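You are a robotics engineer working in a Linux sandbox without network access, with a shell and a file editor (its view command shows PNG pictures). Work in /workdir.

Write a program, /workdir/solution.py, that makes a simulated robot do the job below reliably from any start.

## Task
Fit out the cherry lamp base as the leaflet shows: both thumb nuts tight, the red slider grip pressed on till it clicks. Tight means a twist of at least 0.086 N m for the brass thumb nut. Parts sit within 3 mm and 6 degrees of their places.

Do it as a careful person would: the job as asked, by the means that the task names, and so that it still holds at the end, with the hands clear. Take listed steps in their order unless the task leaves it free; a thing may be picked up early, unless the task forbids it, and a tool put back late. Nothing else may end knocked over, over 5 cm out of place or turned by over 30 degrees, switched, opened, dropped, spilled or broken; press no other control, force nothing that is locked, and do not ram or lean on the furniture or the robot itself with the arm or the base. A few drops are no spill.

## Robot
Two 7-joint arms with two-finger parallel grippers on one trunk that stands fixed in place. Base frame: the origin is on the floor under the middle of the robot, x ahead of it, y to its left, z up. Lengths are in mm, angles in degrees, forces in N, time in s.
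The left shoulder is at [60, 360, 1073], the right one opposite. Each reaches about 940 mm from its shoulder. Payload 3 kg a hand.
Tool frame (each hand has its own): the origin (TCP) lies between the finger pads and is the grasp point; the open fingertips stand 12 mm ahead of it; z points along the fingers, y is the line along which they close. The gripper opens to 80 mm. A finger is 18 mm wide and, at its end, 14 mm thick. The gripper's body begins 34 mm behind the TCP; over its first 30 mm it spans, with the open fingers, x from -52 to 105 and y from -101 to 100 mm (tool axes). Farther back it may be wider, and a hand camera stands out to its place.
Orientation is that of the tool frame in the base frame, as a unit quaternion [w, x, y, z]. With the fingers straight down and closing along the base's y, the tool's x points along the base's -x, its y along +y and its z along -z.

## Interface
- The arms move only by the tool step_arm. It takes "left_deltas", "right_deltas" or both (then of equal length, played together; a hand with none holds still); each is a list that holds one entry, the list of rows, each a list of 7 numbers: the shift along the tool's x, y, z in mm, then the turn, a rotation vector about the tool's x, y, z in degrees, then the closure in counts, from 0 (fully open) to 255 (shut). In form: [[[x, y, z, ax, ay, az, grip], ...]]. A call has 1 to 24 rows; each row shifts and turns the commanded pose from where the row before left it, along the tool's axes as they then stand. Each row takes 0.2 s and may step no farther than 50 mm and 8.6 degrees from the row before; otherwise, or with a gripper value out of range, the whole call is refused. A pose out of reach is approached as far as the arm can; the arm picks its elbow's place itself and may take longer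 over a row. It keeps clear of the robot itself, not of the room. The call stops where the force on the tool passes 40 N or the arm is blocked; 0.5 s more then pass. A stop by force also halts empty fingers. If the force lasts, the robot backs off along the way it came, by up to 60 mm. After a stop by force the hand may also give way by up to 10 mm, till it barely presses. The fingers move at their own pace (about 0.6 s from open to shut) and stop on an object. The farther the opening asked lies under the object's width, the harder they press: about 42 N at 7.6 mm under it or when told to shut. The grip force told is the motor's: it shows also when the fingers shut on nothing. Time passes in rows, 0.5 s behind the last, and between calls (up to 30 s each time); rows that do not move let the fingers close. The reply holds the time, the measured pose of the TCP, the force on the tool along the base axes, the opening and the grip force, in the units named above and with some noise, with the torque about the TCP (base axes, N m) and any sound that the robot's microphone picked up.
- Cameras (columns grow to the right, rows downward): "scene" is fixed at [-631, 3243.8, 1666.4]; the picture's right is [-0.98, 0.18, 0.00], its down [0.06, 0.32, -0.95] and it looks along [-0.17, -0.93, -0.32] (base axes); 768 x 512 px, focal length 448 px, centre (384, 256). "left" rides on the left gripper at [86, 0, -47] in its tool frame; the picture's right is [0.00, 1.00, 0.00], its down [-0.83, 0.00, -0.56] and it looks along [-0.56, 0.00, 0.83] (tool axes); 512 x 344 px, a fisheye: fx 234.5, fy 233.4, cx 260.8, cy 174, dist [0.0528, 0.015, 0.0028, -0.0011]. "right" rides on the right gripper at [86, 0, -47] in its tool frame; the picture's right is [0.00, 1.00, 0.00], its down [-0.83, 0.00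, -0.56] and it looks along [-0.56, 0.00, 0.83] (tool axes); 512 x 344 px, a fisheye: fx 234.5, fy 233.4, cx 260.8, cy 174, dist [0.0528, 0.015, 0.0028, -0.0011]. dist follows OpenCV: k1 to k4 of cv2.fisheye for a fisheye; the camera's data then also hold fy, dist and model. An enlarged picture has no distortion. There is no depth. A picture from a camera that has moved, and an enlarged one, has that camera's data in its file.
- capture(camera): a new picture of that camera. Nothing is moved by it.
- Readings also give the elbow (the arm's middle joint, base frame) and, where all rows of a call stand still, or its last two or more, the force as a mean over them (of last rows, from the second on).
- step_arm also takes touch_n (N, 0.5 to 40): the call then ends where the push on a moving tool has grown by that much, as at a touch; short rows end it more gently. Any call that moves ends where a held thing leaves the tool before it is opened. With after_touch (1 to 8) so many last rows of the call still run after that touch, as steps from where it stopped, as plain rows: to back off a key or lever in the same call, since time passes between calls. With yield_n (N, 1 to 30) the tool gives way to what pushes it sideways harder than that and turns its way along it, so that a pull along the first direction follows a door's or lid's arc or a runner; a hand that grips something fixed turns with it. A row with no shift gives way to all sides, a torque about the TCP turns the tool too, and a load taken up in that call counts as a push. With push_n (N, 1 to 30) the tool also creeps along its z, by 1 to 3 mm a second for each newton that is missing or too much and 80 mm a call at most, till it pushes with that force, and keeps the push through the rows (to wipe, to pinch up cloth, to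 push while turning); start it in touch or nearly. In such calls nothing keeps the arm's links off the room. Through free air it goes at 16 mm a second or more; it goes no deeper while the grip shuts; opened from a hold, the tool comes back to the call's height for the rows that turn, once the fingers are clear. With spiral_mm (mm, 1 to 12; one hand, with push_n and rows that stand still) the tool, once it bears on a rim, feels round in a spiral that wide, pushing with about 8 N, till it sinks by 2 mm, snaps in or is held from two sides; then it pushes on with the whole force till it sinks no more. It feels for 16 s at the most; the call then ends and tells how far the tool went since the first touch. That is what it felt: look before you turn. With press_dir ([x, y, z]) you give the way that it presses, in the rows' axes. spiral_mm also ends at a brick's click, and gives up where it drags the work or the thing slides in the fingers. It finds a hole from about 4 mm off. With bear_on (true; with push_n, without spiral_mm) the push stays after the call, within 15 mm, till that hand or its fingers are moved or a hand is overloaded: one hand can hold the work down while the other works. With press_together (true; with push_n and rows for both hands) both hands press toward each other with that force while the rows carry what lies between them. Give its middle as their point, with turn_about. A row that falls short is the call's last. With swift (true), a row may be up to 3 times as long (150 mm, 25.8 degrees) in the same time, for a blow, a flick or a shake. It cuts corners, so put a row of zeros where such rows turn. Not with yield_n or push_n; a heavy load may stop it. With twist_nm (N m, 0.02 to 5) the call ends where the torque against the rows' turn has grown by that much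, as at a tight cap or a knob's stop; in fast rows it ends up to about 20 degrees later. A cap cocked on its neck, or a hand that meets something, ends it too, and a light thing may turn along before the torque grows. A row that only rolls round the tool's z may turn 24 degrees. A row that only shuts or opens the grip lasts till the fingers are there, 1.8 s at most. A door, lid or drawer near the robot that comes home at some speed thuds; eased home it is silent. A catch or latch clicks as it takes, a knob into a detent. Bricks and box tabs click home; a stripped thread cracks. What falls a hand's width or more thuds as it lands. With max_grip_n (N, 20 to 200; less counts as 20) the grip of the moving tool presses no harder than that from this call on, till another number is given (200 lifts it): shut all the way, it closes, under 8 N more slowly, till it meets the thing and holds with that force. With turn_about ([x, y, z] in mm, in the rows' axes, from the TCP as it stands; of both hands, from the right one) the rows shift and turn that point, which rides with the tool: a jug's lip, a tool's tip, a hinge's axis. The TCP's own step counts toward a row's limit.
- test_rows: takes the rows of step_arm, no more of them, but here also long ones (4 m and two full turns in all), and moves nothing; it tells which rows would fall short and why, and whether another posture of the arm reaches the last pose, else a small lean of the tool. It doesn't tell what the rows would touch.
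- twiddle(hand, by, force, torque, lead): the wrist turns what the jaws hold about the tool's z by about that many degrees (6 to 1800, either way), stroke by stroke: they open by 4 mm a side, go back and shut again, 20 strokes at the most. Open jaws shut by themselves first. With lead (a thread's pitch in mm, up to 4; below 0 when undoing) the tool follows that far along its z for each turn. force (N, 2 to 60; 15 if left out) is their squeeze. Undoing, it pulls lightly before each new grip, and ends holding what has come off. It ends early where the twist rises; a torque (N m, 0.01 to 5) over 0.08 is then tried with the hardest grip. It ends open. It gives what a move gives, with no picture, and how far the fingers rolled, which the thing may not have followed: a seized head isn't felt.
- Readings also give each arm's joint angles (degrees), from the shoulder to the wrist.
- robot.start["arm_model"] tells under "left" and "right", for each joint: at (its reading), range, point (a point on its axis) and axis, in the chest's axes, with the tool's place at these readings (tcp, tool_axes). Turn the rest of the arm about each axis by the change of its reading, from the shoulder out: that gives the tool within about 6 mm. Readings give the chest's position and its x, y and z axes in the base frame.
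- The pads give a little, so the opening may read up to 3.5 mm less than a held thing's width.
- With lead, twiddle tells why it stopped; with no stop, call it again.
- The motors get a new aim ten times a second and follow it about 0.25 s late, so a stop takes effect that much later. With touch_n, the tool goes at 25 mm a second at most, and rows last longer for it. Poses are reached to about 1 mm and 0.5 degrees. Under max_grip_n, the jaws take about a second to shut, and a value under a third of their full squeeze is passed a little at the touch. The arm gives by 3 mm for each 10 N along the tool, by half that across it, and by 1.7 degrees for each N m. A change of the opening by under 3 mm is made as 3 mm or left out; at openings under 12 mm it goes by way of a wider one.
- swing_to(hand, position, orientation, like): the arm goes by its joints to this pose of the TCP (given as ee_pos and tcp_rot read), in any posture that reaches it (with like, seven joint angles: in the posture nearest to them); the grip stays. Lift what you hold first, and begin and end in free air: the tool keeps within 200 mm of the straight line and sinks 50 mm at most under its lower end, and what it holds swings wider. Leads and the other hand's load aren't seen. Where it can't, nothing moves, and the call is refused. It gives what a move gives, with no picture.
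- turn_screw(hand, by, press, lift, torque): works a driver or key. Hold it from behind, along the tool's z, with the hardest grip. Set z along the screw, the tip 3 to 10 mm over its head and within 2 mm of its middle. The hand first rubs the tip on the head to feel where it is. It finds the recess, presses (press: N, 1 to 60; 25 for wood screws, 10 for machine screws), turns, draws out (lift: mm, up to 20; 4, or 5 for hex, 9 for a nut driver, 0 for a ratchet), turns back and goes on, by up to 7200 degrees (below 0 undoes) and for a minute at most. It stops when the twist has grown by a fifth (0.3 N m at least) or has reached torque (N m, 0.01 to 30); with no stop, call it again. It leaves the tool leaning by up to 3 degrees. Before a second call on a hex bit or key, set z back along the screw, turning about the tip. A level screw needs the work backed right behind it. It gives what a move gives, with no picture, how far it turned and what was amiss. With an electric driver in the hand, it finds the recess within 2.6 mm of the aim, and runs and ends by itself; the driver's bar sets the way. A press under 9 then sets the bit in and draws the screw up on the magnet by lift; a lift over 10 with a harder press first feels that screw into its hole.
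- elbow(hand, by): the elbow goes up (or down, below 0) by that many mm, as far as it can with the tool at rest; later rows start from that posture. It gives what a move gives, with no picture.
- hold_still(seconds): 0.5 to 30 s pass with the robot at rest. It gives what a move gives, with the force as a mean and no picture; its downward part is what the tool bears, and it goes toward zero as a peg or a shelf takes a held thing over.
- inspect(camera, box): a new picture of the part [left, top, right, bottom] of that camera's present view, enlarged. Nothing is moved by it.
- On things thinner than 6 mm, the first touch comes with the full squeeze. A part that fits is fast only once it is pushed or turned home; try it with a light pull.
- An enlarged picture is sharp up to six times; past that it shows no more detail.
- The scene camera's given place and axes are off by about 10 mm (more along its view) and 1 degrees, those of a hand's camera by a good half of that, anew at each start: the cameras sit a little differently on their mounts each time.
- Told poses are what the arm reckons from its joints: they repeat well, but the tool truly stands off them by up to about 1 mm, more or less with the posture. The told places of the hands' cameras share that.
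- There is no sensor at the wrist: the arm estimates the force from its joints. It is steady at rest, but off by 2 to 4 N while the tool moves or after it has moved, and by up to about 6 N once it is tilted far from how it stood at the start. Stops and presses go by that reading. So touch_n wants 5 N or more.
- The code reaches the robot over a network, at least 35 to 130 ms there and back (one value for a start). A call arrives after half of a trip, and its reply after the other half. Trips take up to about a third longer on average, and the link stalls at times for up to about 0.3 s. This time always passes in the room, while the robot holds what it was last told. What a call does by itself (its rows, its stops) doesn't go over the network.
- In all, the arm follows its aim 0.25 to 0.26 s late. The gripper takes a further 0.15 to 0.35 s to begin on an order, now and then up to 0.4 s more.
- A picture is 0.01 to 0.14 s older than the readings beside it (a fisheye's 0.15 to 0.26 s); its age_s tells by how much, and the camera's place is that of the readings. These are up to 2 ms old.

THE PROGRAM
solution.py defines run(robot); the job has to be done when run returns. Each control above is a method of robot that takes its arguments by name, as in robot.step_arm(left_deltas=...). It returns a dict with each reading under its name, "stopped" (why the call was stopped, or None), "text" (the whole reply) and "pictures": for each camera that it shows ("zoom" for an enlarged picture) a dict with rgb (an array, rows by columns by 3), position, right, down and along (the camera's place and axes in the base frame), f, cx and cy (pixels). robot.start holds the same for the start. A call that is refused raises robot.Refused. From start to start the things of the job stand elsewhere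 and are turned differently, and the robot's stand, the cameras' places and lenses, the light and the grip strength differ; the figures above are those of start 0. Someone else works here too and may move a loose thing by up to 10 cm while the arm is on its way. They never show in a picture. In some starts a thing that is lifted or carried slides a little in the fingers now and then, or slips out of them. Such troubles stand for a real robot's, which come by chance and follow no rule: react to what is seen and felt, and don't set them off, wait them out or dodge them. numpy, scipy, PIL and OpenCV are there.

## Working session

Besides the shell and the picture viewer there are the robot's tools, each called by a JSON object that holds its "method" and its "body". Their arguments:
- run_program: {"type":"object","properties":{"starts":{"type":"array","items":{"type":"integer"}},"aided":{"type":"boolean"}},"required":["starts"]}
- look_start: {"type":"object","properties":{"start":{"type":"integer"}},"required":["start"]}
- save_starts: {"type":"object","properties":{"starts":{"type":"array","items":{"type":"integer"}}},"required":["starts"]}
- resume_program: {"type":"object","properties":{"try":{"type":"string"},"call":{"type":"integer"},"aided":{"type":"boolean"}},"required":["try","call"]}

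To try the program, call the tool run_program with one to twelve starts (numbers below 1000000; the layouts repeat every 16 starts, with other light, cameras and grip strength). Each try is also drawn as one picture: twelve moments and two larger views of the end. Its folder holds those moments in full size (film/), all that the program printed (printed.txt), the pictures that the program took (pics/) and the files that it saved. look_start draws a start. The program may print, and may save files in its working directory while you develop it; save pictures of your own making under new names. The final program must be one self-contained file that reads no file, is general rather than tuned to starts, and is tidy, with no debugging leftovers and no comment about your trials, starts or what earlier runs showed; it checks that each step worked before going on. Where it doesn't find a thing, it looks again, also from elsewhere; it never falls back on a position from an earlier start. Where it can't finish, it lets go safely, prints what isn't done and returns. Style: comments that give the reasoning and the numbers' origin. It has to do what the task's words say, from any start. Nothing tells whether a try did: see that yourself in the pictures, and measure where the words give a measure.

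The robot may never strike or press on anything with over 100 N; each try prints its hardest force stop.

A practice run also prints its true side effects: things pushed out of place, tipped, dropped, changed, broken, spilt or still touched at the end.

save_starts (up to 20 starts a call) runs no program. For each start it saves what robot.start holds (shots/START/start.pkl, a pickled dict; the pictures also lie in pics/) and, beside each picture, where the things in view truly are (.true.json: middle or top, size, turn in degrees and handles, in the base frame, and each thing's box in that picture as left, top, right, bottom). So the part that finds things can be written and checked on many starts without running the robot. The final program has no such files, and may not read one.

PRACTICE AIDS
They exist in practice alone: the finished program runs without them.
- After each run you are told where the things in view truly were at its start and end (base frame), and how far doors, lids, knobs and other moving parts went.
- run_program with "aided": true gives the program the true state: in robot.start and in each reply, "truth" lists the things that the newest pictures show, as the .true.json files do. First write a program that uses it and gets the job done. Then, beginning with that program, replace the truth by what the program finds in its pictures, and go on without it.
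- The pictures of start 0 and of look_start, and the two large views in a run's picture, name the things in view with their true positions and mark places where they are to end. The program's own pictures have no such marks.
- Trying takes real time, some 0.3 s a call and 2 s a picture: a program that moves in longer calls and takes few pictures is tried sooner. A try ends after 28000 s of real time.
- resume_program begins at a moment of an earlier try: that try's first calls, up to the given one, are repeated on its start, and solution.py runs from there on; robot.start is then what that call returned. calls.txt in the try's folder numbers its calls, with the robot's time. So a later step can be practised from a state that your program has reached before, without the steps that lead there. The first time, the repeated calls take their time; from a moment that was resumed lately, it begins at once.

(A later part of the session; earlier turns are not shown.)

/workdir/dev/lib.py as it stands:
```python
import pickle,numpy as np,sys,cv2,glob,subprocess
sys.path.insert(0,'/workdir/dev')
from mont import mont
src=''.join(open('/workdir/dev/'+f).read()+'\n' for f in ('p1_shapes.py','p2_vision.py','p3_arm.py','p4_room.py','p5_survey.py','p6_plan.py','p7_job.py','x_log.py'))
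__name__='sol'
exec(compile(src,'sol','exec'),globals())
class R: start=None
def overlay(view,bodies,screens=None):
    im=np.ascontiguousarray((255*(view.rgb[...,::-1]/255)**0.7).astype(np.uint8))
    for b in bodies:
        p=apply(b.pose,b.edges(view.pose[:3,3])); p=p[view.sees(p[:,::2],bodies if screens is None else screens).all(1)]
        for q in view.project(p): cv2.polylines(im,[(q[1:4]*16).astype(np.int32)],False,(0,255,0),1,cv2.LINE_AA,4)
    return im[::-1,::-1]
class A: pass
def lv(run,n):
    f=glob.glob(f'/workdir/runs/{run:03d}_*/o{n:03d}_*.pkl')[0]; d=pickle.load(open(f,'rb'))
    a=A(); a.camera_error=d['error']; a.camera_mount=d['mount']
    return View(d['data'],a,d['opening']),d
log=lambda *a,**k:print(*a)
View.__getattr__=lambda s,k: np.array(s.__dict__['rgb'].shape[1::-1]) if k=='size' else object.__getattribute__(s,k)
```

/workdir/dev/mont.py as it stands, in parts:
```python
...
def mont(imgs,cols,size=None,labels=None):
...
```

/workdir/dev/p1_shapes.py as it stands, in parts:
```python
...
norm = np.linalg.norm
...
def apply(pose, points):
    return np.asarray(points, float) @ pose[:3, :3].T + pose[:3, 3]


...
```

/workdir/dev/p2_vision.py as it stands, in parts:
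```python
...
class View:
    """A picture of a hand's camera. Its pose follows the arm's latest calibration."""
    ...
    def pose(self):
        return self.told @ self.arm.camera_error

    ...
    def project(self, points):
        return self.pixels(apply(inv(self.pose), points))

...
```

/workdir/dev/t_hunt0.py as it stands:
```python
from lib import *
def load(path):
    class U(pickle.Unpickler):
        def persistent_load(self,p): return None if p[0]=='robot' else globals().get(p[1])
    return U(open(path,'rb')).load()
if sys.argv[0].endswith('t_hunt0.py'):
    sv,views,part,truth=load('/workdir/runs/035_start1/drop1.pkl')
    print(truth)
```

```bash
cd /workdir/dev && ls -la ../runs/047_start82/hunt*.pkl | awk '{print $5,$9}' | head -3; ls ../runs/047_start82/hunt*.pkl | wc -l; grep -E "result|hunted" ../runs/047_start82/log.txt | grep result | cut -c1-110; cat > t21.py <<'EOF'
from t_hunt0 import *
import re
def crop(v,c,half,size=190,gain=True):
    p=v.project(np.array([c]))[0]; k=v.data['f']*half/norm(v.pose[:3,3]-c); s=size/2/k
    im=cv2.warpAffine(np.ascontiguousarray(v.rgb[...,::-1]),np.array([[s,0,size/2-s*p[0]],[0,s,size/2-s*p[1]]]),(size,size),flags=cv2.INTER_CUBIC)
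    return (255*(im/max(1,im.max()))**0.55).astype(np.uint8)[::-1,::-1].copy()
if sys.argv[0].endswith('t21.py'):
  ims=[];names=[]
  for f in sorted(glob.glob(sys.argv[1]+'/o*_hunted.pkl')):
    x=pickle.load(open(f,'rb')); a=A(); a.camera_error=x['error']; a.camera_mount=x['mount']; v=View(x['data'],a,x['opening'])
    ims.append(crop(v,apply(x['poses'][0],(0,0,6.3)),20)); names.append(f.split('/')[-1][:4])
  cv2.imwrite('v.png',mont(ims[:48],8,(190,190),names[:48]))
EOF
python t21.py ../runs/047_start82
```

```text
45391710 ../runs/047_start82/hunt1.pkl
45391715 ../runs/047_start82/hunt10.pkl
45391710 ../runs/047_start82/hunt11.pkl
16
[805 c410] result slider grip 56 0.58 [ 687.8  -561.55  746.09  -78.28   63.2    78.94] 90
[898 c454] result slider grip 85 0.66 [ 601.56 -467.49  746.34    3.59   91.26   -4.22] 91
[981 c496] result slider grip 74 0.62 [ 610.53 -467.48  753.12   -6.91  179.09   -2.43] 178
[1068 c539] result slider grip 71 0.61 [ 599.96 -470.44  746.29 -120.33  -16.2  -120.53] 90
[1149 c582] result slider grip 62 0.57 [ 611.61 -468.68  753.11  -19.2   178.3    -2.42] 178
[1278 c657] result slider grip 90 0.68 [ 606.01 -465.95  746.01    1.19   89.08   -1.54] 89
[1358 c700] result slider grip 63 0.58 [ 607.55 -475.    746.24 -105.88  -36.65 -106.97] 90
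[1445 c744] result slider grip 81 0.66 [ 604.77 -466.61  746.24 -125.18   -5.37 -127.04] 89
[1526 c786] result slider grip 68 0.6 [ 605.73 -471.29  746.15 -107.97  -31.83 -110.87] 89
[1613 c830] result slider grip 82 0.66 [ 618.33 -466.45  746.22  124.19    4.11 -124.25] 90
[1693 c872] result slider grip 71 0.62 [ 606.1  -467.27  746.19  -26.82   85.25   25.74] 88
[1784 c920] result slider grip 89 0.68 [ 603.87 -467.59  746.2    -0.99   89.42   -0.79] 89
[1865 c962] result slider grip 65 0.58 [ 605.11 -472.5   746.19 -108.48  -31.92 -110.9 ] 89
[1961 c1011] result slider grip 74 0.63 [ 606.59 -465.14  746.01   21.44   86.43  -21.66] 88
[2084 c1083] result slider grip 69 0.6 [ 604.24 -469.11  746.19 -112.99  -24.   -117.21] 88
[2165 c1126] result slider grip 67 0.67 [ 612.02 -469.08  740.3     0.      0.     29.9 ] 0
```

View /workdir/dev/v.png

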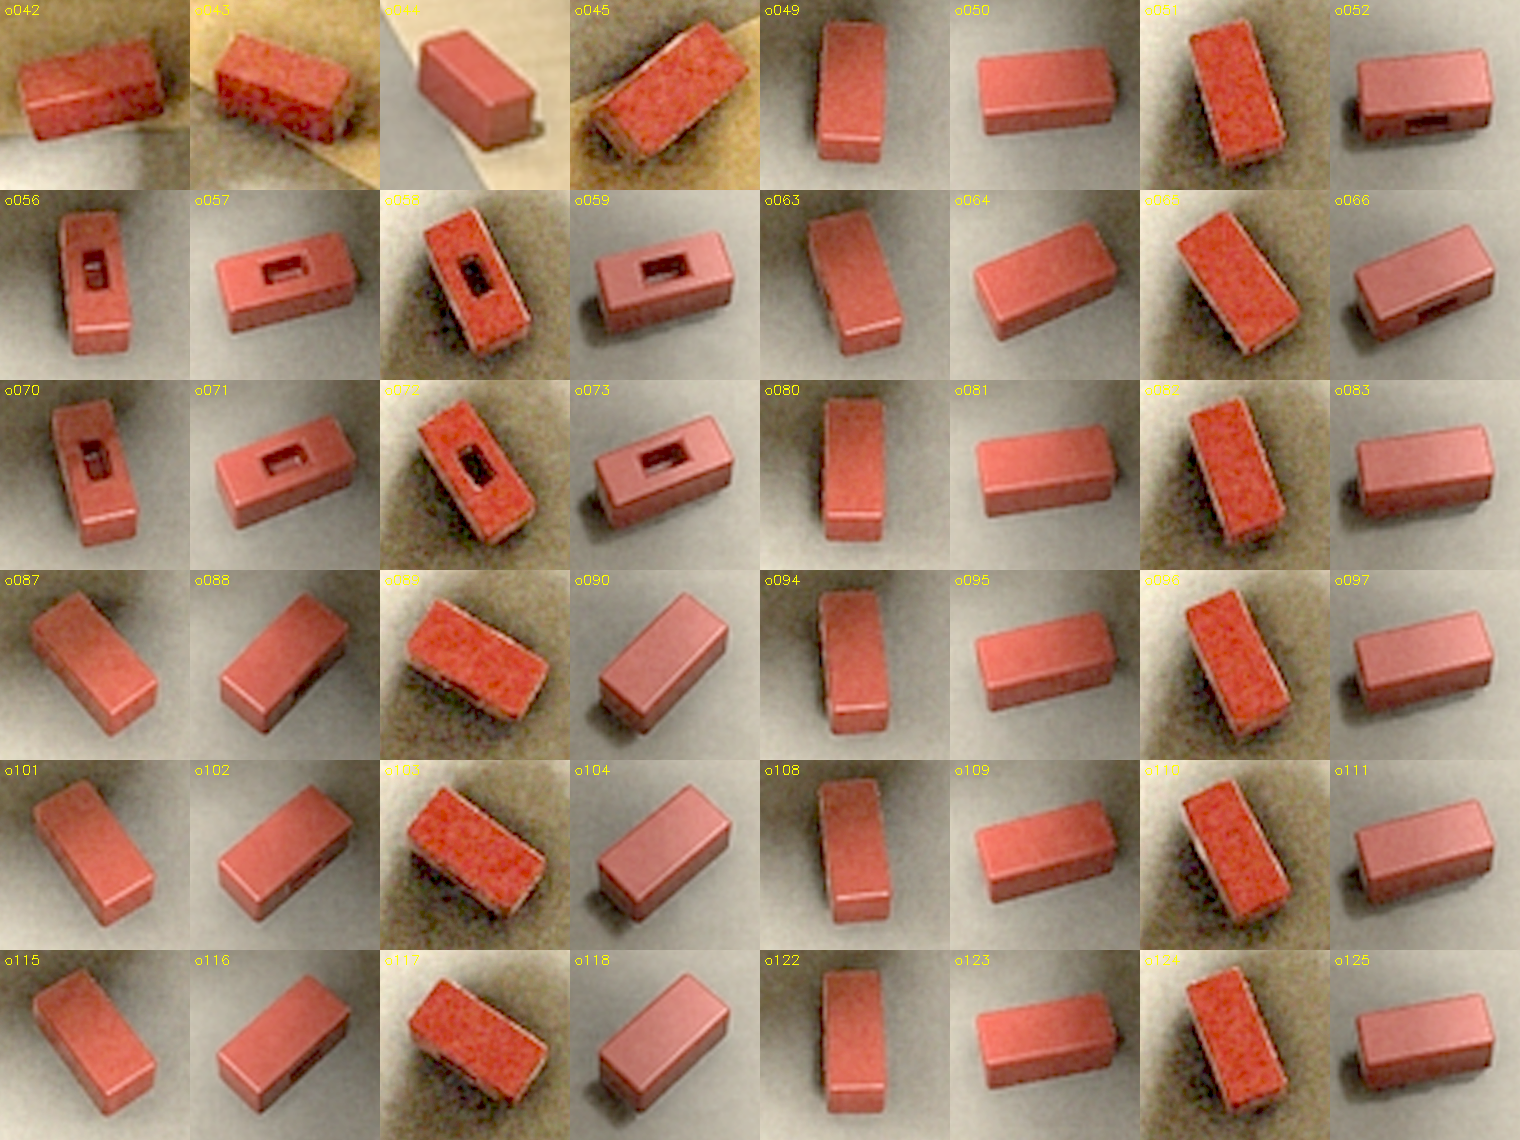

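```bash
cd /workdir/dev && wc -l p*.py && cat build.sh && cat p1_shapes.py && df -h /workdir | tail -1
```

```text
   379 p1_shapes.py
   399 p2_vision.py
   257 p3_arm.py
   212 p4_room.py
   403 p5_survey.py
   193 p6_plan.py
   420 p7_job.py
  2263 total
#!/bin/bash
# usage: build.sh [extra.py ...]   (extra files are appended: test code)
cd /workdir/dev
cat p1_shapes.py > ../solution.py
for f in p2_vision.py p3_arm.py p4_room.py p5_survey.py p6_plan.py p7_job.py "$@"; do [ -f $f ] && { echo >> ../solution.py; cat $f >> ../solution.py; }; done
python -c "import ast;ast.parse(open('/workdir/solution.py').read())" && wc -l ../solution.py
"""Fit out the cherry lamp base in the leaflet's order.

Liner into the pocket, dimmer module on the studs, insert over the module, switch plate,
two thumb nuts, slider grip, dome on the post.

Everything is found by laying wire models of the parts over the hand cameras' pictures:
sharp edges survive the arms' deep shadows and the colour casts, which brightness does not.
Lengths are in mm, angles in degrees, poses are 4 x 4 matrices in the base frame.
"""
from collections import namedtuple
from itertools import product

import cv2
import numpy as np
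from scipy import ndimage
from scipy.spatial import cKDTree
from scipy.spatial.transform import Rotation

inv = np.linalg.inv
norm = np.linalg.norm


class Trouble(Exception):
    """A step did not work; the text says what was seen or felt."""


class Refusal(Trouble):
    """The robot refused a call; nothing has moved."""


# ------------------------------------------------------------------------------ poses

def turn(vector):
    return cv2.Rodrigues(np.radians(np.asarray(vector, float)))[0]


def turn_vector(matrix):
    return Rotation.from_matrix(matrix).as_rotvec(degrees=True)


def frame(place=(0, 0, 0), axes=np.eye(3)):
    pose = np.eye(4)
    pose[:3, :3], pose[:3, 3] = axes, place
    return pose


def flat(x, y, z, yaw=0.0):
    return frame((x, y, z), turn((0, 0, yaw)))


def nudge(six):
    """The pose given by a shift and a rotation vector."""
    return frame(six[:3], turn(six[3:]))


def apply(pose, points):
    return np.asarray(points, float) @ pose[:3, :3].T + pose[:3, 3]


def raised(pose, by):
    return frame((0, 0, by)) @ pose


def upright(poses):
    """Frames with the same origins and y axes, turned about y till z is as near vertical as can be."""
    across = poses[..., :3, 1]
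    level = np.cross(across, (0, 0, 1)) + 1e-9
    level /= norm(level, axis=-1, keepdims=True)
    result = np.array(poses)
    result[..., :3, 0], result[..., :3, 2] = level, np.cross(level, across)
    return result


def backed(hands, by):
    """Hands drawn upward, square to the line of their pads, so that the fingers graze nothing between them."""
    result = np.array(hands)
    result[..., :3, 3] += by * upright(hands)[..., :3, 2]
    return result


def yaw_of(pose):
    return np.degrees(np.arctan2(pose[1, 0] - pose[0, 1], pose[0, 0] + pose[1, 1]))


def tilt_of(pose):
    return np.degrees(np.arccos(np.clip(pose[..., 2, 2], -1, 1)))


def wrap(angle, period=360.0):
    return (angle + period / 2) % period - period / 2


def hand_down(place, yaw=0.0, lean=0.0):
    """Fingers down, the camera looking toward `yaw`, the fingers swung that way by `lean`."""
    return frame(place, turn((0, 0, yaw)) @ turn((0, -lean, 0)) @ np.diag([-1.0, 1, -1]))


# ------------------------------------------------------------------------------ wire models

class Shape:
    """Short pieces of edge, five points each, and the solids that can hide them."""

    ALONG = np.linspace(0.15, 0.85, 5)

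    def __init__(self):
        self.pieces, self.boxes, self.cylinders = [], [], []
        self.slopes = []        # points of upper faces that the solids only roughly follow

    def line(self, start, end, step=6.0):
        start, end = np.array(start, float), np.array(end, float)
        count = max(1, round(norm(end - start) / step))
        share = (np.arange(count)[:, None] + self.ALONG) / count
        self.pieces += list(start + share[..., None] * (end - start))

    def outline(self, hx, hy, z, step=6.0):
        corners = [(-hx, -hy, z), (hx, -hy, z), (hx, hy, z), (-hx, hy, z)]
        for i in range(4):
            self.line(corners[i - 1], corners[i], step)

    def uprights(self, hx, hy, low, high, step=6.0):
        for x in (-hx, hx):
            for y in (-hy, hy):
                self.line((x, y, low), (x, y, high), step)

    def ring(self, radius, z, count, x=0.0, y=0.0):
        angle = (np.arange(count)[:, None] + self.ALONG) / count * 2 * np.pi
        self.pieces += list(np.stack(
            [x + radius * np.cos(angle), y + radius * np.sin(angle), z + 0 * angle], -1))

    def solid(self, low, high):
        self.boxes.append(np.sort([low, high], axis=0).astype(float))

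    def block(self, hx, hy, low, high, step=6.0):
        self.outline(hx, hy, low, step)
        self.outline(hx, hy, high, step)
        self.uprights(hx, hy, low, high, step)
        self.solid((-hx, -hy, low), (hx, hy, high))

    def walls(self, hx, hy, inner_x, inner_y, low, high):
        for side in (-1, 1):
            self.solid((side * inner_x, -hy, low), (side * hx, hy, high))
            self.solid((-hx, side * inner_y, low), (hx, side * hy, high))

    def cylinder(self, radius, low, high, side_pieces, x=0.0, y=0.0):
        self.cylinders.append((x, y, radius, low, high, side_pieces))

    def add(self, other, place):
        self.pieces += [piece + place for piece in other.pieces]
        self.boxes += [box + place for box in other.boxes]
        for x, y, radius, low, high, count in other.cylinders:
            self.cylinder(radius, low + place[2], high + place[2], count, x + place[0], y + place[1])

    def edges(self, eye):
        """All pieces, with the cylinders' flanks as they appear from `eye`."""
        pieces = list(self.pieces)
        for x, y, radius, low, high, count in self.cylinders:
            toward = np.arctan2(eye[1] - y, eye[0] - x)
            aside = np.arccos(min(radius / np.hypot(eye[0] - x, eye[1] - y), 1))
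            z = low + (high - low) * (np.arange(count)[:, None] + self.ALONG) / max(count, 1)
            for angle in (toward - aside, toward + aside):
                pieces += list(np.stack([x + radius * np.cos(angle) + 0 * z,
                                         y + radius * np.sin(angle) + 0 * z, z], -1))
        return np.reshape(pieces, (-1, len(self.ALONG), 3))

    def hides(self, points, eye, grow=-0.35):
        """Which points a solid screens from `eye`; shrunk a little, it spares its own edges."""
        ray = eye - points
        ray = np.where(abs(ray) < 1e-6, 1e-6, ray)
        hidden = np.zeros(points.shape[:-1], bool)
        for low, high in self.boxes:
            a, b = (low - grow - points) / ray, (high + grow - points) / ray
            hidden |= np.minimum(a, b).max(-1).clip(0) < np.maximum(a, b).min(-1).clip(None, 1)
        for x, y, radius, low, high, _ in self.cylinders:
            off = points[..., :2] - (x, y)
            square, mixed = (ray[..., :2] ** 2).sum(-1), (off * ray[..., :2]).sum(-1)
            root = np.sqrt((mixed ** 2 - square * ((off ** 2).sum(-1) - (radius + grow) ** 2)).clip(0))
            a, b = (low - grow - points[..., 2]) / ray[..., 2], (high + grow - points[..., 2]) / ray[..., 2]
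            enter = np.maximum((-mixed - root) / square, np.minimum(a, b)).clip(0)
            hidden |= enter < np.minimum((root - mixed) / square, np.maximum(a, b)).clip(None, 1)
        return hidden

    def tops(self, step=5.0):
        """Points on the upper faces of the solids, for keeping the hand clear of them."""
        points = list(self.slopes)
        for low, high in self.boxes:
            xs, ys = (np.linspace(low[i], high[i], int((high[i] - low[i]) / step) + 2) for i in (0, 1))
            points += [(x, y, high[2]) for x in xs for y in ys]
        for x, y, radius, _, high, _ in self.cylinders:
            points += [(x + r * np.cos(a), y + r * np.sin(a), high)
                       for r in (radius / 2, radius) for a in np.arange(0, 2 * np.pi, min(step / r, 1))]
        return np.array(points)


# The sizes below are those of the kit, measured by triangulation to about 0.2 mm.
# A part's origin is the middle of its underside.
BENCH_Z = 740.3
MAT_HALF = (190.0, 292.5)
BENCH_FRONT, BENCH_END = -210.0, -337.5     # from the mat's middle; a wall abuts that end
BASE_HEIGHT = 45.3
STUD_X, STUD_TOP = 46.1, 12.0
POST_Y, POST_TOP = 76.1, 44.4
PLATE_STEPS = ((63.9, 39.6, 1.9), (60.6, 36.5, 3.8), (57.2, 33.3, 5.7), (53.9, 30.1, 7.5))
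PLATE_REST = 11.8                           # the plate waits on a block of this height


def bench_shape():
    """The grey mat and the bench's corner; x points away from the bench's front."""
    shape = Shape()
    shape.outline(*MAT_HALF, 0, 25)
    shape.line((BENCH_FRONT, BENCH_END, 0), (BENCH_FRONT, 400, 0), 25)
    shape.line((BENCH_FRONT, BENCH_END, 0), (250, BENCH_END, 0), 25)
    return shape


def base_shape():
    """Origin in the middle of the pocket's mouth, x along the studs, y toward the post."""
    shape = Shape()
    pocket_x, pocket_y, front, back = 34.25, 22.2, -53.8, 106.1
    profile = ((85, 0), (100, -6), (120, -19), (139.7, -37))
    shape.outline(pocket_x, pocket_y, -29.5)
    shape.uprights(pocket_x, pocket_y, -29.5, 0)
    shape.solid((-pocket_x, -pocket_y, -BASE_HEIGHT), (pocket_x, pocket_y, -30))
    for side in (-1, 1):
        shape.line((-pocket_x, side * pocket_y, 0), (pocket_x, side * pocket_y, 0))
        shape.line((side * 56.4, -12, 0), (side * 56.4, 12, 0))
        for other in (-1, 1):
            shape.line((side * pocket_x, other * 12, 0), (side * pocket_x, other * pocket_y, 0))
            shape.line((side * pocket_x, other * 12, 0), (side * 56.4, other * 12, 0))
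        shape.cylinder(2.05, -1.5, STUD_TOP, 3, side * STUD_X)
        shape.ring(1.75, STUD_TOP, 6, side * STUD_X)
        shape.line((side * 139.7, front, -37), (side * 139.7, back, -37), 16)
        shape.solid((side * pocket_x, front, -BASE_HEIGHT), (side * 92, back, -1.5))
        for x, z in profile[1:]:
            shape.solid((side * 85, front, -BASE_HEIGHT), (side * x, back, z))
        for x in np.arange(85, 140, 1.4):
            z = np.interp(x, *np.transpose(profile))
            shape.slopes += [(side * x, y, z) for y in np.arange(front, back, 1.4)]
    for y, pocket_side in ((front, -pocket_y), (back, pocket_y)):
        shape.line((-82, y, 0), (82, y, 0), 10)
        shape.line((-139, y, -BASE_HEIGHT), (139, y, -BASE_HEIGHT), 20)
        shape.solid((-85, y, -BASE_HEIGHT), (85, pocket_side, 0))
    shape.cylinder(4.9, 0, POST_TOP, 6, 0, POST_Y)
    shape.ring(4.4, POST_TOP, 10, 0, POST_Y)
    shape.ring(4.9, 0, 10, 0, POST_Y)
    return shape


def liner_shape():
    shape = Shape()
    for hx, hy, z in ((33.5, 21.3, 0), (33.5, 21.3, 26.5), (30.5, 18.6, 26.5)):
        shape.outline(hx, hy, z)
    shape.uprights(33.4, 21.2, 0, 26.5)
    shape.walls(33.5, 21.3, 30.5, 18.6, 0, 26.5)
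    shape.solid((-33.5, -21.3, 0), (33.5, 21.3, 2))
    return shape


def module_shape():
    shape = Shape()
    shape.block(28.1, 16.1, 0, 19.5)            # housing
    shape.block(28.0, 12.06, 21.8, 30.8)        # head
    shape.block(1.9, 4.0, 30.8, 39.4, 4)        # slider stem
    shape.outline(14.1, 1.3, 30.8)              # its track
    shape.outline(55.0, 10.8, 21.8)             # yoke
    shape.solid((-55, -10.8, 20.3), (55, 10.8, 21.8))
    for side in (-1, 1):
        shape.ring(2.87, 21.8, 8, side * STUD_X)
    return shape


def stem_shape():
    """What shows of the slider's stem through the insert, in the lamp base's frame."""
    shape = Shape()
    shape.outline(1.9, 4.0, 17.6, 2)
    shape.uprights(1.9, 4.0, 11, 17.6, 2)
    shape.solid((-1.9, -4.0, 9), (1.9, 4.0, 17.6))
    return shape


def insert_shape():
    shape = Shape()
    for hx, hy, z in ((33.4, 17.2, 0), (33.4, 17.2, 9.9), (29.3, 13.3, 0)):     # it is hollow underneath
        shape.outline(hx, hy, z)
    shape.uprights(33.4, 17.2, 0, 9.9)
    for z in (8.8, 9.9):
        shape.outline(14.0, 4.8, z, 4)
    shape.walls(33.4, 17.2, 29.3, 13.3, 0, 9.9)
    shape.solid((-33.4, -17.2, 8.8), (33.4, 17.2, 9.9))
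    return shape


def plate_shape():
    shape = Shape()
    for hx, hy, z in PLATE_STEPS:
        shape.outline(hx, hy, z, 8)
        shape.walls(hx, hy, 34.2, 18.05, 0, z)
    shape.outline(34.2, 18.05, 7.5, 4)
    shape.outline(34.2, 18.05, 0)
    for side, z in product((-1, 1), (0, 7.5)):
        shape.ring(2.84, z, 10, side * STUD_X)
    return shape


def nut_shape():
    shape = Shape()
    shape.cylinder(7.9, 0, 10.7, 3)
    for radius, z, count in ((7.8, 0, 14), (2.33, 0, 10), (7.25, 10.7, 14), (2.33, 10.7, 10)):
        shape.ring(radius, z, count)
    return shape


def grip_shape():
    shape = Shape()
    shape.block(5.67, 13.07, 0.28, 12.42, 4)        # its rounded edges show 0.28 mm inside its faces
    shape.outline(2.6, 4.7, 0, 2)       # the socket for the stem
    return shape


def dome_shape():
    shape = Shape()
    shape.cylinder(23.7, 0, 22.5, 4)
    for radius, z in ((19, 29), (13, 33.5), (8.1, 37)):
        shape.cylinder(radius, 22.5, z, 0)
    for radius, z in ((23.7, 0), (24.2, 22.6), (5.65, 37.1)):       # foot, shoulder and hole
        shape.ring(radius, z, 22)
    return shape


def finger_shape(opening):
    """Both fingers in the tool frame, with the edges that face the hand's camera."""
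    shape = Shape()
    for side in (-1, 1):
        def at(x, outward, z):
            return x, side * (opening / 2 + outward), z
        shape.line(at(9, 9.4, -6), at(9, 9.4, 8), 3)            # black pad against grey finger
        shape.line(at(9, 14.2, -6), at(9, 14.2, 8), 3)          # finger's back
        shape.line(at(9, 2, 8.75), at(9, 13, 8.75), 3)          # tip
        shape.line(at(-9, 1, -5.95), at(-9, 8, -5.95), 2.5)     # pad's far upper edge
        shape.line(at(-9, 0.33, -5.5), at(-9, 0.33, -0.5), 2.5)
        shape.solid(at(-9, 0, -6), at(9, 14.2, 9.5))
        shape.solid(at(-10, 7, -16), at(10, 21, -6))
        shape.solid(at(-11, 12, -36), at(11, 27, -16))
    return shape


class Body:
    """A wire model at a pose."""

    def __init__(self, shape, pose=None):
        self.shape, self.pose = shape, pose

    def hides(self, points, eye, grow=-0.35):
        back = inv(self.pose)
        return self.shape.hides(apply(back, points), apply(back, eye), grow)

    def edges(self, eye):
        return self.shape.edges(apply(inv(self.pose), eye))

    def tops(self, step=1.4):
        return apply(self.pose, self.shape.tops(step))

    def outline(self, margin):
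        """Points of its edges, moved outward by `margin`."""
        points = apply(self.pose, np.array(self.shape.pieces)[:, 2])
        return np.concatenate([points + step for step in margin * np.r_[np.eye(3)[:2], -np.eye(3)[:2]]])


class Pivoted:
    """A body whose pose is that of another frame, in which the wire model stands at `inner`."""

    def __init__(self, shape, pose, inner):
        self.shape, self.pose, self.inner = shape, pose, inner

    def hides(self, points, eye, grow=-0.35):
        return Body(self.shape, self.pose @ self.inner).hides(points, eye, grow)

    def edges(self, eye):
        return apply(self.inner, Body(self.shape, self.pose @ self.inner).edges(eye))

/dev/vda        252G   23G   59G  28% /
```

```bash
cd /workdir/dev && cat p2_vision.py
```

```text
# ------------------------------------------------------------------------------ pictures

BINS = 12       # edge directions that the coarse searches tell apart


class View:
    """A picture of a hand's camera. Its pose follows the arm's latest calibration."""

    def __init__(self, picture, arm, opening):
        self.data, self.arm, self.rgb = picture, arm, picture["rgb"]
        u, _, vt = np.linalg.svd(np.column_stack([picture[k] for k in ("right", "down", "along")]))
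        self.told = frame(picture["position"], u @ vt)
        self.opening, self.size = opening, np.array(self.rgb.shape[1::-1])
        # In the logarithm an edge is as strong in shadow as in light; 12 damps the darkest grain.
        self.log = cv2.GaussianBlur(np.log(self.rgb.astype(np.float32) + 12), (0, 0), 0.8)

    @property
    def pose(self):
        return self.told @ self.arm.camera_error

    @property
    def tool(self):
        return self.told @ inv(self.arm.camera_mount)

    def fingers(self):
        return Body(finger_shape(self.opening), self.tool)

    def pixels(self, seen):
        """Column and row of points given in the camera's frame."""
        x, y, z = seen[..., 0], seen[..., 1], seen[..., 2]
        data = self.data
        if "dist" in data:
            radius = np.hypot(x, y) + 1e-9
            angle = np.arctan2(radius, z)
            scale = angle * np.polyval([*data["dist"][::-1], 1], angle ** 2) / radius
        else:
            scale = 1 / np.maximum(z, 1e-3)
        return np.stack([data["f"] * scale * x + data["cx"],
                         data.get("fy", data["f"]) * scale * y + data["cy"]], -1) - 0.5

    def project(self, points):
        return self.pixels(apply(inv(self.pose), points))

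    def inside(self, pixels, border=3):
        return ((pixels > border) & (pixels < self.size - 1 - border)).all(-1)

    def sees(self, points, bodies):
        eye = self.pose[:3, 3]
        seen = self.inside(self.project(points)) & ~self.fingers().hides(points, eye, 0.7)
        for body in bodies:
            seen &= ~body.hides(points, eye)
        return seen

    def sample(self, image, pixels):
        table = pixels.reshape(-1, pixels.shape[-2], 2).astype(np.float32)
        values = cv2.remap(image, table, None, cv2.INTER_LINEAR, borderMode=cv2.BORDER_REPLICATE)
        return values.reshape(*pixels.shape[:-1], -1)

    def colours(self, points, bodies):
        points = points[self.sees(points, bodies)]
        return self.sample(self.log, self.project(points)[None])[0] if len(points) else np.zeros((0, 3))

    def crossings(self, pieces, reach):
        """For each piece (in pixels): its normal, and the offset and weight of the edges across it."""
        along = pieces[:, -1] - pieces[:, 0]
        along /= norm(along, axis=1, keepdims=True) + 1e-9
        normal = np.c_[-along[:, 1], along[:, 0]]
        steps = np.arange(-max(reach, 10) - 2, max(reach, 10) + 3)
        profile = self.sample(self.log, pieces[:, :, None] + steps[:, None] * normal[:, None, None]).mean(1)
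        slope = norm(profile[:, 2:] - profile[:, :-2], axis=-1) / 2
        before, here, after = slope[:, :-2], slope[:, 1:-1], slope[:, 2:]
        offset = steps[2:-2] + 0.5 * (before - after) / np.minimum(before - 2 * here + after, -1e-9)
        # An edge counts once it stands out of the grain around it, and no more for being harsh.
        grain = np.maximum(3.5 * np.percentile(slope, 35, axis=1, keepdims=True), 0.01)
        peak = (here >= before) & (here > after) & (abs(steps[2:-2]) <= reach)
        return normal, np.where(peak, offset, 0), peak * here ** 2 / (here ** 2 + grain ** 2)


def edge_field(log, floor=0.02):
    """Sharp edges as vectors of doubled angle, about 1 long; soft shadows give next to nothing."""
    fine = log - cv2.GaussianBlur(log, (0, 0), 3)
    gx, gy = (cv2.Sobel(fine, cv2.CV_32F, *order, scale=1 / 8) for order in ((1, 0), (0, 1)))
    xx, yy, xy = (cv2.GaussianBlur(cv2.transform(p, np.ones((1, 3))), (0, 0), 0.7)
                  for p in (gx * gx, gy * gy, gx * gy))
    total = xx + yy
    level = total + floor ** 2 + 0.7 * cv2.GaussianBlur(total, (0, 0), 2.5)
    return np.dstack([xx - yy, 2 * xy]) / level[..., None] * 1.4


def direction_maps(field):
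    angles = np.arange(BINS) * 2 * np.pi / BINS
    return [field[..., 0] * np.float32(np.cos(a)) + field[..., 1] * np.float32(np.sin(a)) for a in angles]


def direction_bin(along):
    return np.round((np.arctan2(along[..., 1], along[..., 0]) / np.pi + 0.5) * BINS).astype(int) % BINS


class Fit:
    """Moves one unknown pose, or a few, till the wire models lie on the pictures' edges.

    `free` pairs each body to be fitted with the spread of its pose (x, y, z and three turns,
    in its own axes). `others` only hide edges. With `camera`, the spread of the camera's
    error, that is fitted too, and the fingers in `finger_views` serve as a known target.
    """

    def __init__(self, views, free, others=(), camera=None, finger_views=()):
        self.views, self.finger_views = list(views), list(finger_views)
        self.bodies = [body for body, _ in free]
        self.screens = self.bodies + list(others)
        self.arm = None if camera is None else (self.views + self.finger_views)[0].arm
        self.origins = [body.pose for body in self.bodies] + ([self.arm.camera_error] if self.arm else [])
        self.spread = np.array([spread for _, spread in free] + ([camera] if self.arm else []), float)
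        self.state = np.zeros(self.spread.shape)      # in spreads, from the origins
        self.support = np.zeros(len(self.bodies) + 1)
        self.evidence = np.zeros(len(self.bodies) + 1)      # pieces borne out beyond chance

    def put(self, state):
        self.state = state
        poses = [origin @ nudge(six) for origin, six in zip(self.origins, state * self.spread)]
        for body, pose in zip(self.bodies, poses):
            body.pose = pose
        if self.arm:
            self.arm.camera_error = poses[-1]

    def visible(self):
        """Yields view, body's number (-1 for the fingers), body and its pieces that show."""
        for view in self.views:
            for number, body in enumerate(self.bodies):
                pieces = body.edges(view.pose[:3, 3])
                pieces = pieces[view.sees(apply(body.pose, pieces[:, ::2]), self.screens).all(1)]
                if len(pieces):
                    yield view, number, body, pieces
        for view in self.finger_views:
            body = view.fingers()
            pieces = np.array(body.shape.pieces)
            pieces = pieces[view.inside(view.project(apply(body.pose, pieces))).all(1)]
            if len(pieces):
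                yield view, -1, body, pieces

    def linear(self, view, number, body, points):
        """The points in the camera's frame, and how they move with each unknown."""
        to_camera = inv(view.pose) @ body.pose
        seen = apply(to_camera, points)
        rates = np.zeros((*self.spread.shape, *seen.shape))

        def twists(p):
            return np.array([np.broadcast_to(e, p.shape) for e in np.eye(3)]
                            + [np.radians(np.cross(e, p)) for e in np.eye(3)])
        if number >= 0:
            rates[number] = twists(points) @ to_camera[:3, :3].T
        if self.arm:
            rates[-1] = -twists(seen)
        return seen, (rates * self.spread[..., None, None]).reshape(-1, *seen.shape)

    def step(self, reach):
        """One round: look `reach` pixels across each piece, then narrow in on the edges found."""
        rates, offsets, weights, owners = [], [], [], []
        for view, number, body, pieces in self.visible():
            normal, offset, weight = view.crossings(view.project(apply(body.pose, pieces)), reach)
            seen, moves = self.linear(view, number, body, pieces[:, 2])
            rates.append(((view.pixels(seen + 0.01 * moves) - view.pixels(seen)) * normal).sum(-1).T * 100)
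            offsets.append(offset)
            weights.append(weight)
            owners += [number] * len(pieces)
        if not rates:
            self.support[:] = 0
            return
        rate, offset, weight = (np.concatenate(a) for a in (rates, offsets, weights))
        rows, change = np.arange(len(rate)), np.zeros(rate.shape[1])
        for width in np.geomspace(max(reach / 2.5, 1.3), max(reach / 6, 1.0), 6):
            likely = weight * np.exp(-0.5 * ((offset - (rate @ change)[:, None]) / width) ** 2)
            best = likely.argmax(1)
            # Neighbouring pieces share their errors, so each counts as good to two widths only.
            trust = likely[rows, best] / (2 * width) ** 2
            change = np.linalg.solve(rate.T @ (trust[:, None] * rate) + np.eye(len(change)),
                                     rate.T @ (trust * offset[rows, best]) - self.state.ravel())
        self.put(self.state + change.reshape(self.state.shape))
        for number in range(-1, len(self.bodies)):
            mine = likely[rows, best][np.equal(owners, number)]
            self.support[number] = mine.sum() / (len(mine) + 2)
            self.evidence[number] = (mine - 0.25).sum()

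    def refine(self, reach=8):
        """Returns the share of the first body's edges (else the fingers') that the pictures bear out."""
        while reach > 4:
            self.step(int(reach))
            reach *= 0.6
        self.step(4)
        self.step(3)
        return self.support[0]

    def search(self, draws=3000, keep=5):
        """Like refine, for a first guess that may be off by more than the gaps between edges."""
        random = np.random.default_rng(0)
        start = self.state
        trials = random.normal(size=(draws, self.state.size)) * random.uniform(0.2, 1.2, (draws, 1))
        looks, widest = [], 0
        for view, number, body, pieces in self.visible():
            seen, moves = self.linear(view, number, body, pieces[:, 2])
            ends = view.project(apply(body.pose, pieces[:, ::4]))
            wander = norm(np.median(norm(view.pixels(seen + moves) - view.pixels(seen), axis=-1), axis=1))
            shrink = max(1.0, wander / 10)      # the search runs where a spread is 10 pixels at most
            small = cv2.resize(view.log, None, fx=1 / shrink, fy=1 / shrink, interpolation=cv2.INTER_AREA)
            maps = np.array([cv2.GaussianBlur(cv2.dilate(m, np.ones((3, 3))), (0, 0), 1)
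                             for m in direction_maps(edge_field(small))])
            looks.append((view, seen, moves, direction_bin(ends[:, 1] - ends[:, 0]), maps, shrink))
            widest = max(widest, shrink)

        def score(trials):
            total = -0.1 * (trials ** 2).sum(1)
            for view, seen, moves, bins, maps, shrink in looks:
                cells = ((view.pixels(seen + np.tensordot(trials, moves, 1)) + 0.5) / shrink).astype(int)
                total += maps[bins, cells[..., 1].clip(0, maps.shape[1] - 1),
                              cells[..., 0].clip(0, maps.shape[2] - 1)].sum(1)
            return total
        leaders = trials[np.argsort(-score(trials))[:keep * 4]]
        for size in (0.3, 0.2, 0.1, 0.05):
            near = leaders[:, None] + size * random.normal(size=(len(leaders), 60, leaders.shape[1]))
            near[:, 0] = leaders
            scores = score(near.reshape(-1, leaders.shape[1])).reshape(len(leaders), -1)
            leaders = near[np.arange(len(leaders)), scores.argmax(1)]
        results = []
        for trial in [0 * leaders[0], *leaders[np.argsort(-scores.max(1))[:keep]]]:
            self.put(start + trial.reshape(start.shape))
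            support = self.refine(max(6, 2.5 * widest))
            results.append((support - 0.003 * (self.state ** 2).sum(), self.state))
        self.put(max(results, key=lambda result: result[0])[1])
        return self.refine(4)


class Plan:
    """A level grid on which pictures are laid at any height, as if seen from straight above."""

    COARSE = 8      # the projection is worked out for every eighth cell and interpolated

    def __init__(self, pose, x_range, y_range, cell):
        self.cell = cell
        self.pose = pose @ frame((x_range[0], y_range[0], 0))
        self.size = tuple(int((b - a) / cell / self.COARSE + 1) * self.COARSE for a, b in (x_range, y_range))
        self.cache = {}

    def place(self, column, row, z):
        return apply(self.pose, np.stack(np.broadcast_arrays(column * self.cell, row * self.cell, z), -1))

    def lay(self, view, z, screens=()):
        """The picture's logarithm on the grid at height z, and where it is valid."""
        column, row = np.meshgrid(*(np.arange(0, n, self.COARSE) + (self.COARSE - 1) / 2 for n in self.size))
        points = self.place(column, row, z)
        pixels = view.project(points)
        valid = view.inside(pixels, 8) & ~view.fingers().hides(points, view.pose[:3, 3], 4)
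        for body in screens:
            valid &= ~body.hides(points, view.pose[:3, 3])
        table = cv2.resize(pixels.clip(-999, 1999).astype(np.float32), self.size)
        return (cv2.remap(view.log, table, None, cv2.INTER_LINEAR, borderMode=cv2.BORDER_REPLICATE),
                cv2.resize(valid.astype(np.float32), self.size) > 0.9)

    def maps(self, views, z, screens):
        """Edges at height z, averaged over the views: those of other heights don't line up."""
        if z not in self.cache:
            total, count = np.zeros((*self.size[::-1], 2), np.float32), np.full(self.size[::-1], 0.3, np.float32)
            for view in views:
                image, valid = self.lay(view, z, screens)
                if valid.any():
                    x, y, w, h = cv2.boundingRect(valid.astype(np.uint8))
                    part = np.s_[y:y + h, x:x + w]
                    total[part] += edge_field(image[part]) * valid[part][..., None]
                    count += valid
            self.cache[z] = cv2.GaussianBlur(total / count[..., None], (0, 0), 0.8)
        return direction_maps(self.cache[z])

    def matches(self, views, shape, z, yaws, count, screens=()):
        """The likeliest poses of a shape that stands level with its origin at height z."""
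        pieces = np.array(shape.pieces)
        pieces = pieces[(np.ptp(pieces[..., 2], axis=1) < 0.1)
                        & ~shape.hides(pieces[:, 2], np.array([0, 0, 1e4]))]
        levels = np.round((pieces[:, 2, 2] + z) / 2).astype(int) * 2
        pad = int(norm(pieces[:, 2, :2], axis=1).max() / self.cell) + 2
        maps = {level: [cv2.copyMakeBorder(m, *[pad] * 4, cv2.BORDER_CONSTANT)
                        for m in self.maps(views, level, screens)] for level in set(levels)}
        width, height = self.size
        best, best_yaw = np.full((height, width), -1, np.float32), np.zeros((height, width), np.float32)
        for yaw in yaws:
            turned = pieces @ turn((0, 0, yaw)).T
            cells = np.round(turned[:, 2, :2] / self.cell).astype(int) + pad
            score = np.zeros_like(best)
            for (x, y), way, level in zip(cells, direction_bin(turned[:, -1] - turned[:, 0]), levels):
                score += maps[level][way][y:y + height, x:x + width]
            best_yaw[score > best] = yaw
            best = np.maximum(best, score)
        found = []
        for _ in range(count):
            row, column = np.unravel_index(best.argmax(), best.shape)
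            pose = self.pose @ flat(column * self.cell, row * self.cell, z, best_yaw[row, column])
            found.append((float(best[row, column]) / len(pieces), pose))
            cv2.circle(best, (int(column), int(row)), max(4, pad // 3), -1, -1)
        return found


class Hunt:
    """Finds a shape that may lie any way up, from the edges that the known bodies don't account for."""

    FACES = ((0, 0, 0),) * 4 + ((90, 0, 0), (-90, 0, 0), (0, 90, 0), (0, -90, 0), (180, 0, 0), (180, 0, 0))

    def __init__(self, views, shape, known):
        self.shape, self.looks = shape, []
        self.points = np.array(shape.pieces)[:, 2]
        self.middle = (self.points.min(0) + self.points.max(0)) / 2
        self.random = np.random.default_rng(0)
        for view in views:
            unknown = np.ones(view.log.shape[:2], np.float32)
            for body in known:
                pieces = apply(body.pose, body.edges(view.pose[:3, 3]))
                if not len(pieces):
                    continue
                ends = view.project(pieces[view.sees(pieces[:, ::2], known).all(1)][:, ::4])
                cv2.polylines(unknown, list((1.22 * ends - 0.22 * ends[:, ::-1]).round().astype(np.int32)), False, 0, 4)
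            small, unknown = (cv2.resize(image, None, fx=0.5, fy=0.5, interpolation=cv2.INTER_AREA)
                              for image in (view.log, unknown))
            maps = np.array([cv2.GaussianBlur(cv2.dilate(m, np.ones((3, 3))), (0, 0), 1.2)
                             for m in direction_maps(edge_field(small) * unknown[..., None])])
            self.looks.append((view, np.pad(maps, ((0, 0), (1, 1), (1, 1)))))

    def scores(self, axes, places):
        """How well the shape, turned to `axes`, meets the edges with its middle at each of the places."""
        total = np.zeros(len(places))
        for view, maps in self.looks:
            eye = (view.pose[:3, 3] - places.mean(0)) @ axes + self.middle
            pieces = self.shape.edges(eye)
            pieces = pieces[~self.shape.hides(pieces[:, 2], eye)]
            pieces = (pieces[np.linspace(0, len(pieces) - 1, 32).astype(int)] - self.middle) @ axes.T
            ends = view.project(pieces[:, ::4] + places.mean(0))
            seen = apply(inv(view.pose), places)[:, None] + pieces[:, 2] @ view.pose[:3, :3]
            cells = (view.pixels(seen.astype(np.float32)) / 2 + 1.25).astype(int)
            total += maps[direction_bin(ends[:, 1] - ends[:, 0]), cells[..., 1].clip(0, maps.shape[1] - 1),
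                          cells[..., 0].clip(0, maps.shape[2] - 1)].mean(1)
        return total / len(self.looks)

    def best(self, axes, places):
        scores = self.scores(axes, places)
        return scores.max(), axes, places[scores.argmax()]

    def search(self, places, ground, draws=1500):
        """The likeliest poses: each face in turn lies on the ground, or is tipped up from it."""
        random, leaders = self.random, []
        for draw in range(draws):
            tipped = random.normal(size=3) * (1, 1, 0) * random.choice((0, 10, 20))
            axes = turn(tipped) @ turn((0, 0, random.uniform(0, 360))) @ turn(self.FACES[draw % len(self.FACES)])
            points = (self.points[::len(self.points) // 60 + 1] - self.middle) @ axes.T
            rest = (ground(places[:, None] + points) - points[:, 2]).max(1)
            leaders.append(self.best(axes, np.c_[places[:, :2], rest]))
        around = np.array(list(product((-1, 0, 1), repeat=3)))
        for keep, size in ((120, 3.0), (60, 2.0), (30, 1.5), (20, 1.0), (12, 0.7)):
            leaders = sorted(leaders, key=lambda leader: -leader[0])[:keep]
            for i in list(range(keep)) * 12:
                _, axes, place = leaders[i]
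                trial = self.best(turn(random.normal(size=3) * 2 * size) @ axes, place + size * around)
                leaders[i] = max(leaders[i], trial, key=lambda leader: leader[0])
        return [frame(place - axes @ self.middle, axes) for _, axes, place in leaders]

    def turned_over(self, pose):
        """The pose, and those in which the shape is turned over on the spot."""
        return [pose @ frame(self.middle, turn(face)) @ frame(-self.middle) for face in set(self.FACES)]


def stereo(first, second):
    """Points on the things that two pictures, taken a step apart, both show."""
    focal, width, height = 260.0, 720, 420
    step = second.pose[:3, 3] - first.pose[:3, 3]
    across = step / norm(step)
    down = np.cross(first.pose[:3, 2], across)
    down /= norm(down)
    axes = np.column_stack([across, down, np.cross(across, down)])
    column, row = np.meshgrid(np.arange(width) - width / 2, np.arange(height) - height / 2)
    rays = np.dstack([column / focal, row / focal, 1 + 0 * row]) @ axes.T
    images, valid = [], []
    for view in (first, second):
        eye = view.pose[:3, 3]
        far = eye + 500 * cv2.resize(rays, None, fx=1 / 4, fy=1 / 4)
        pixels = view.project(far)
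        fine = view.log - cv2.GaussianBlur(view.log, (0, 0), 4)     # drops the arm's moving shadow
        fine += 1.5 * (fine - fine.mean(2, keepdims=True))          # some things differ in hue only
        image = cv2.remap(fine, cv2.resize(pixels.astype(np.float32), (width, height)), None, cv2.INTER_LINEAR)
        shows = view.inside(pixels, 6) & ~view.fingers().hides(far, eye, 5)
        valid.append(cv2.resize(shows.astype(np.float32), (width, height)) > 0.99)
        images.append((128 + 100 * np.tanh(image * valid[-1][..., None] / 0.15)).astype(np.uint8))
    matcher = cv2.StereoSGBM_create(minDisparity=16, numDisparities=96, blockSize=5, P1=600, P2=3600,
                                    disp12MaxDiff=1, preFilterCap=40, uniquenessRatio=15,
                                    speckleWindowSize=30, speckleRange=1, mode=cv2.STEREO_SGBM_MODE_HH)
    shift = matcher.compute(*images).astype(np.float32) / 16
    # Only where both pictures show the same edge across the step is the depth really measured.
    table = np.dstack([column + width / 2 - shift, row + height / 2]).astype(np.float32)
    a, b = (cv2.Sobel(image, cv2.CV_32F, 1, 0) for image in images)
    b = cv2.remap(b, table, None, cv2.INTER_LINEAR)
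    ab, aa, bb = (cv2.GaussianBlur(p.sum(2), (0, 0), 1.5) for p in (a * b, a * a, b * b))
    good = (shift > 17) & valid[0] & (2 * ab > 0.8 * (aa + bb + 2 * np.median(aa[valid[0]])))
    good &= cv2.remap(valid[1].astype(np.uint8), table, None, cv2.INTER_NEAREST) > 0
    return first.pose[:3, 3] + rays[good] * (focal * norm(step) / shift[good, None])
```

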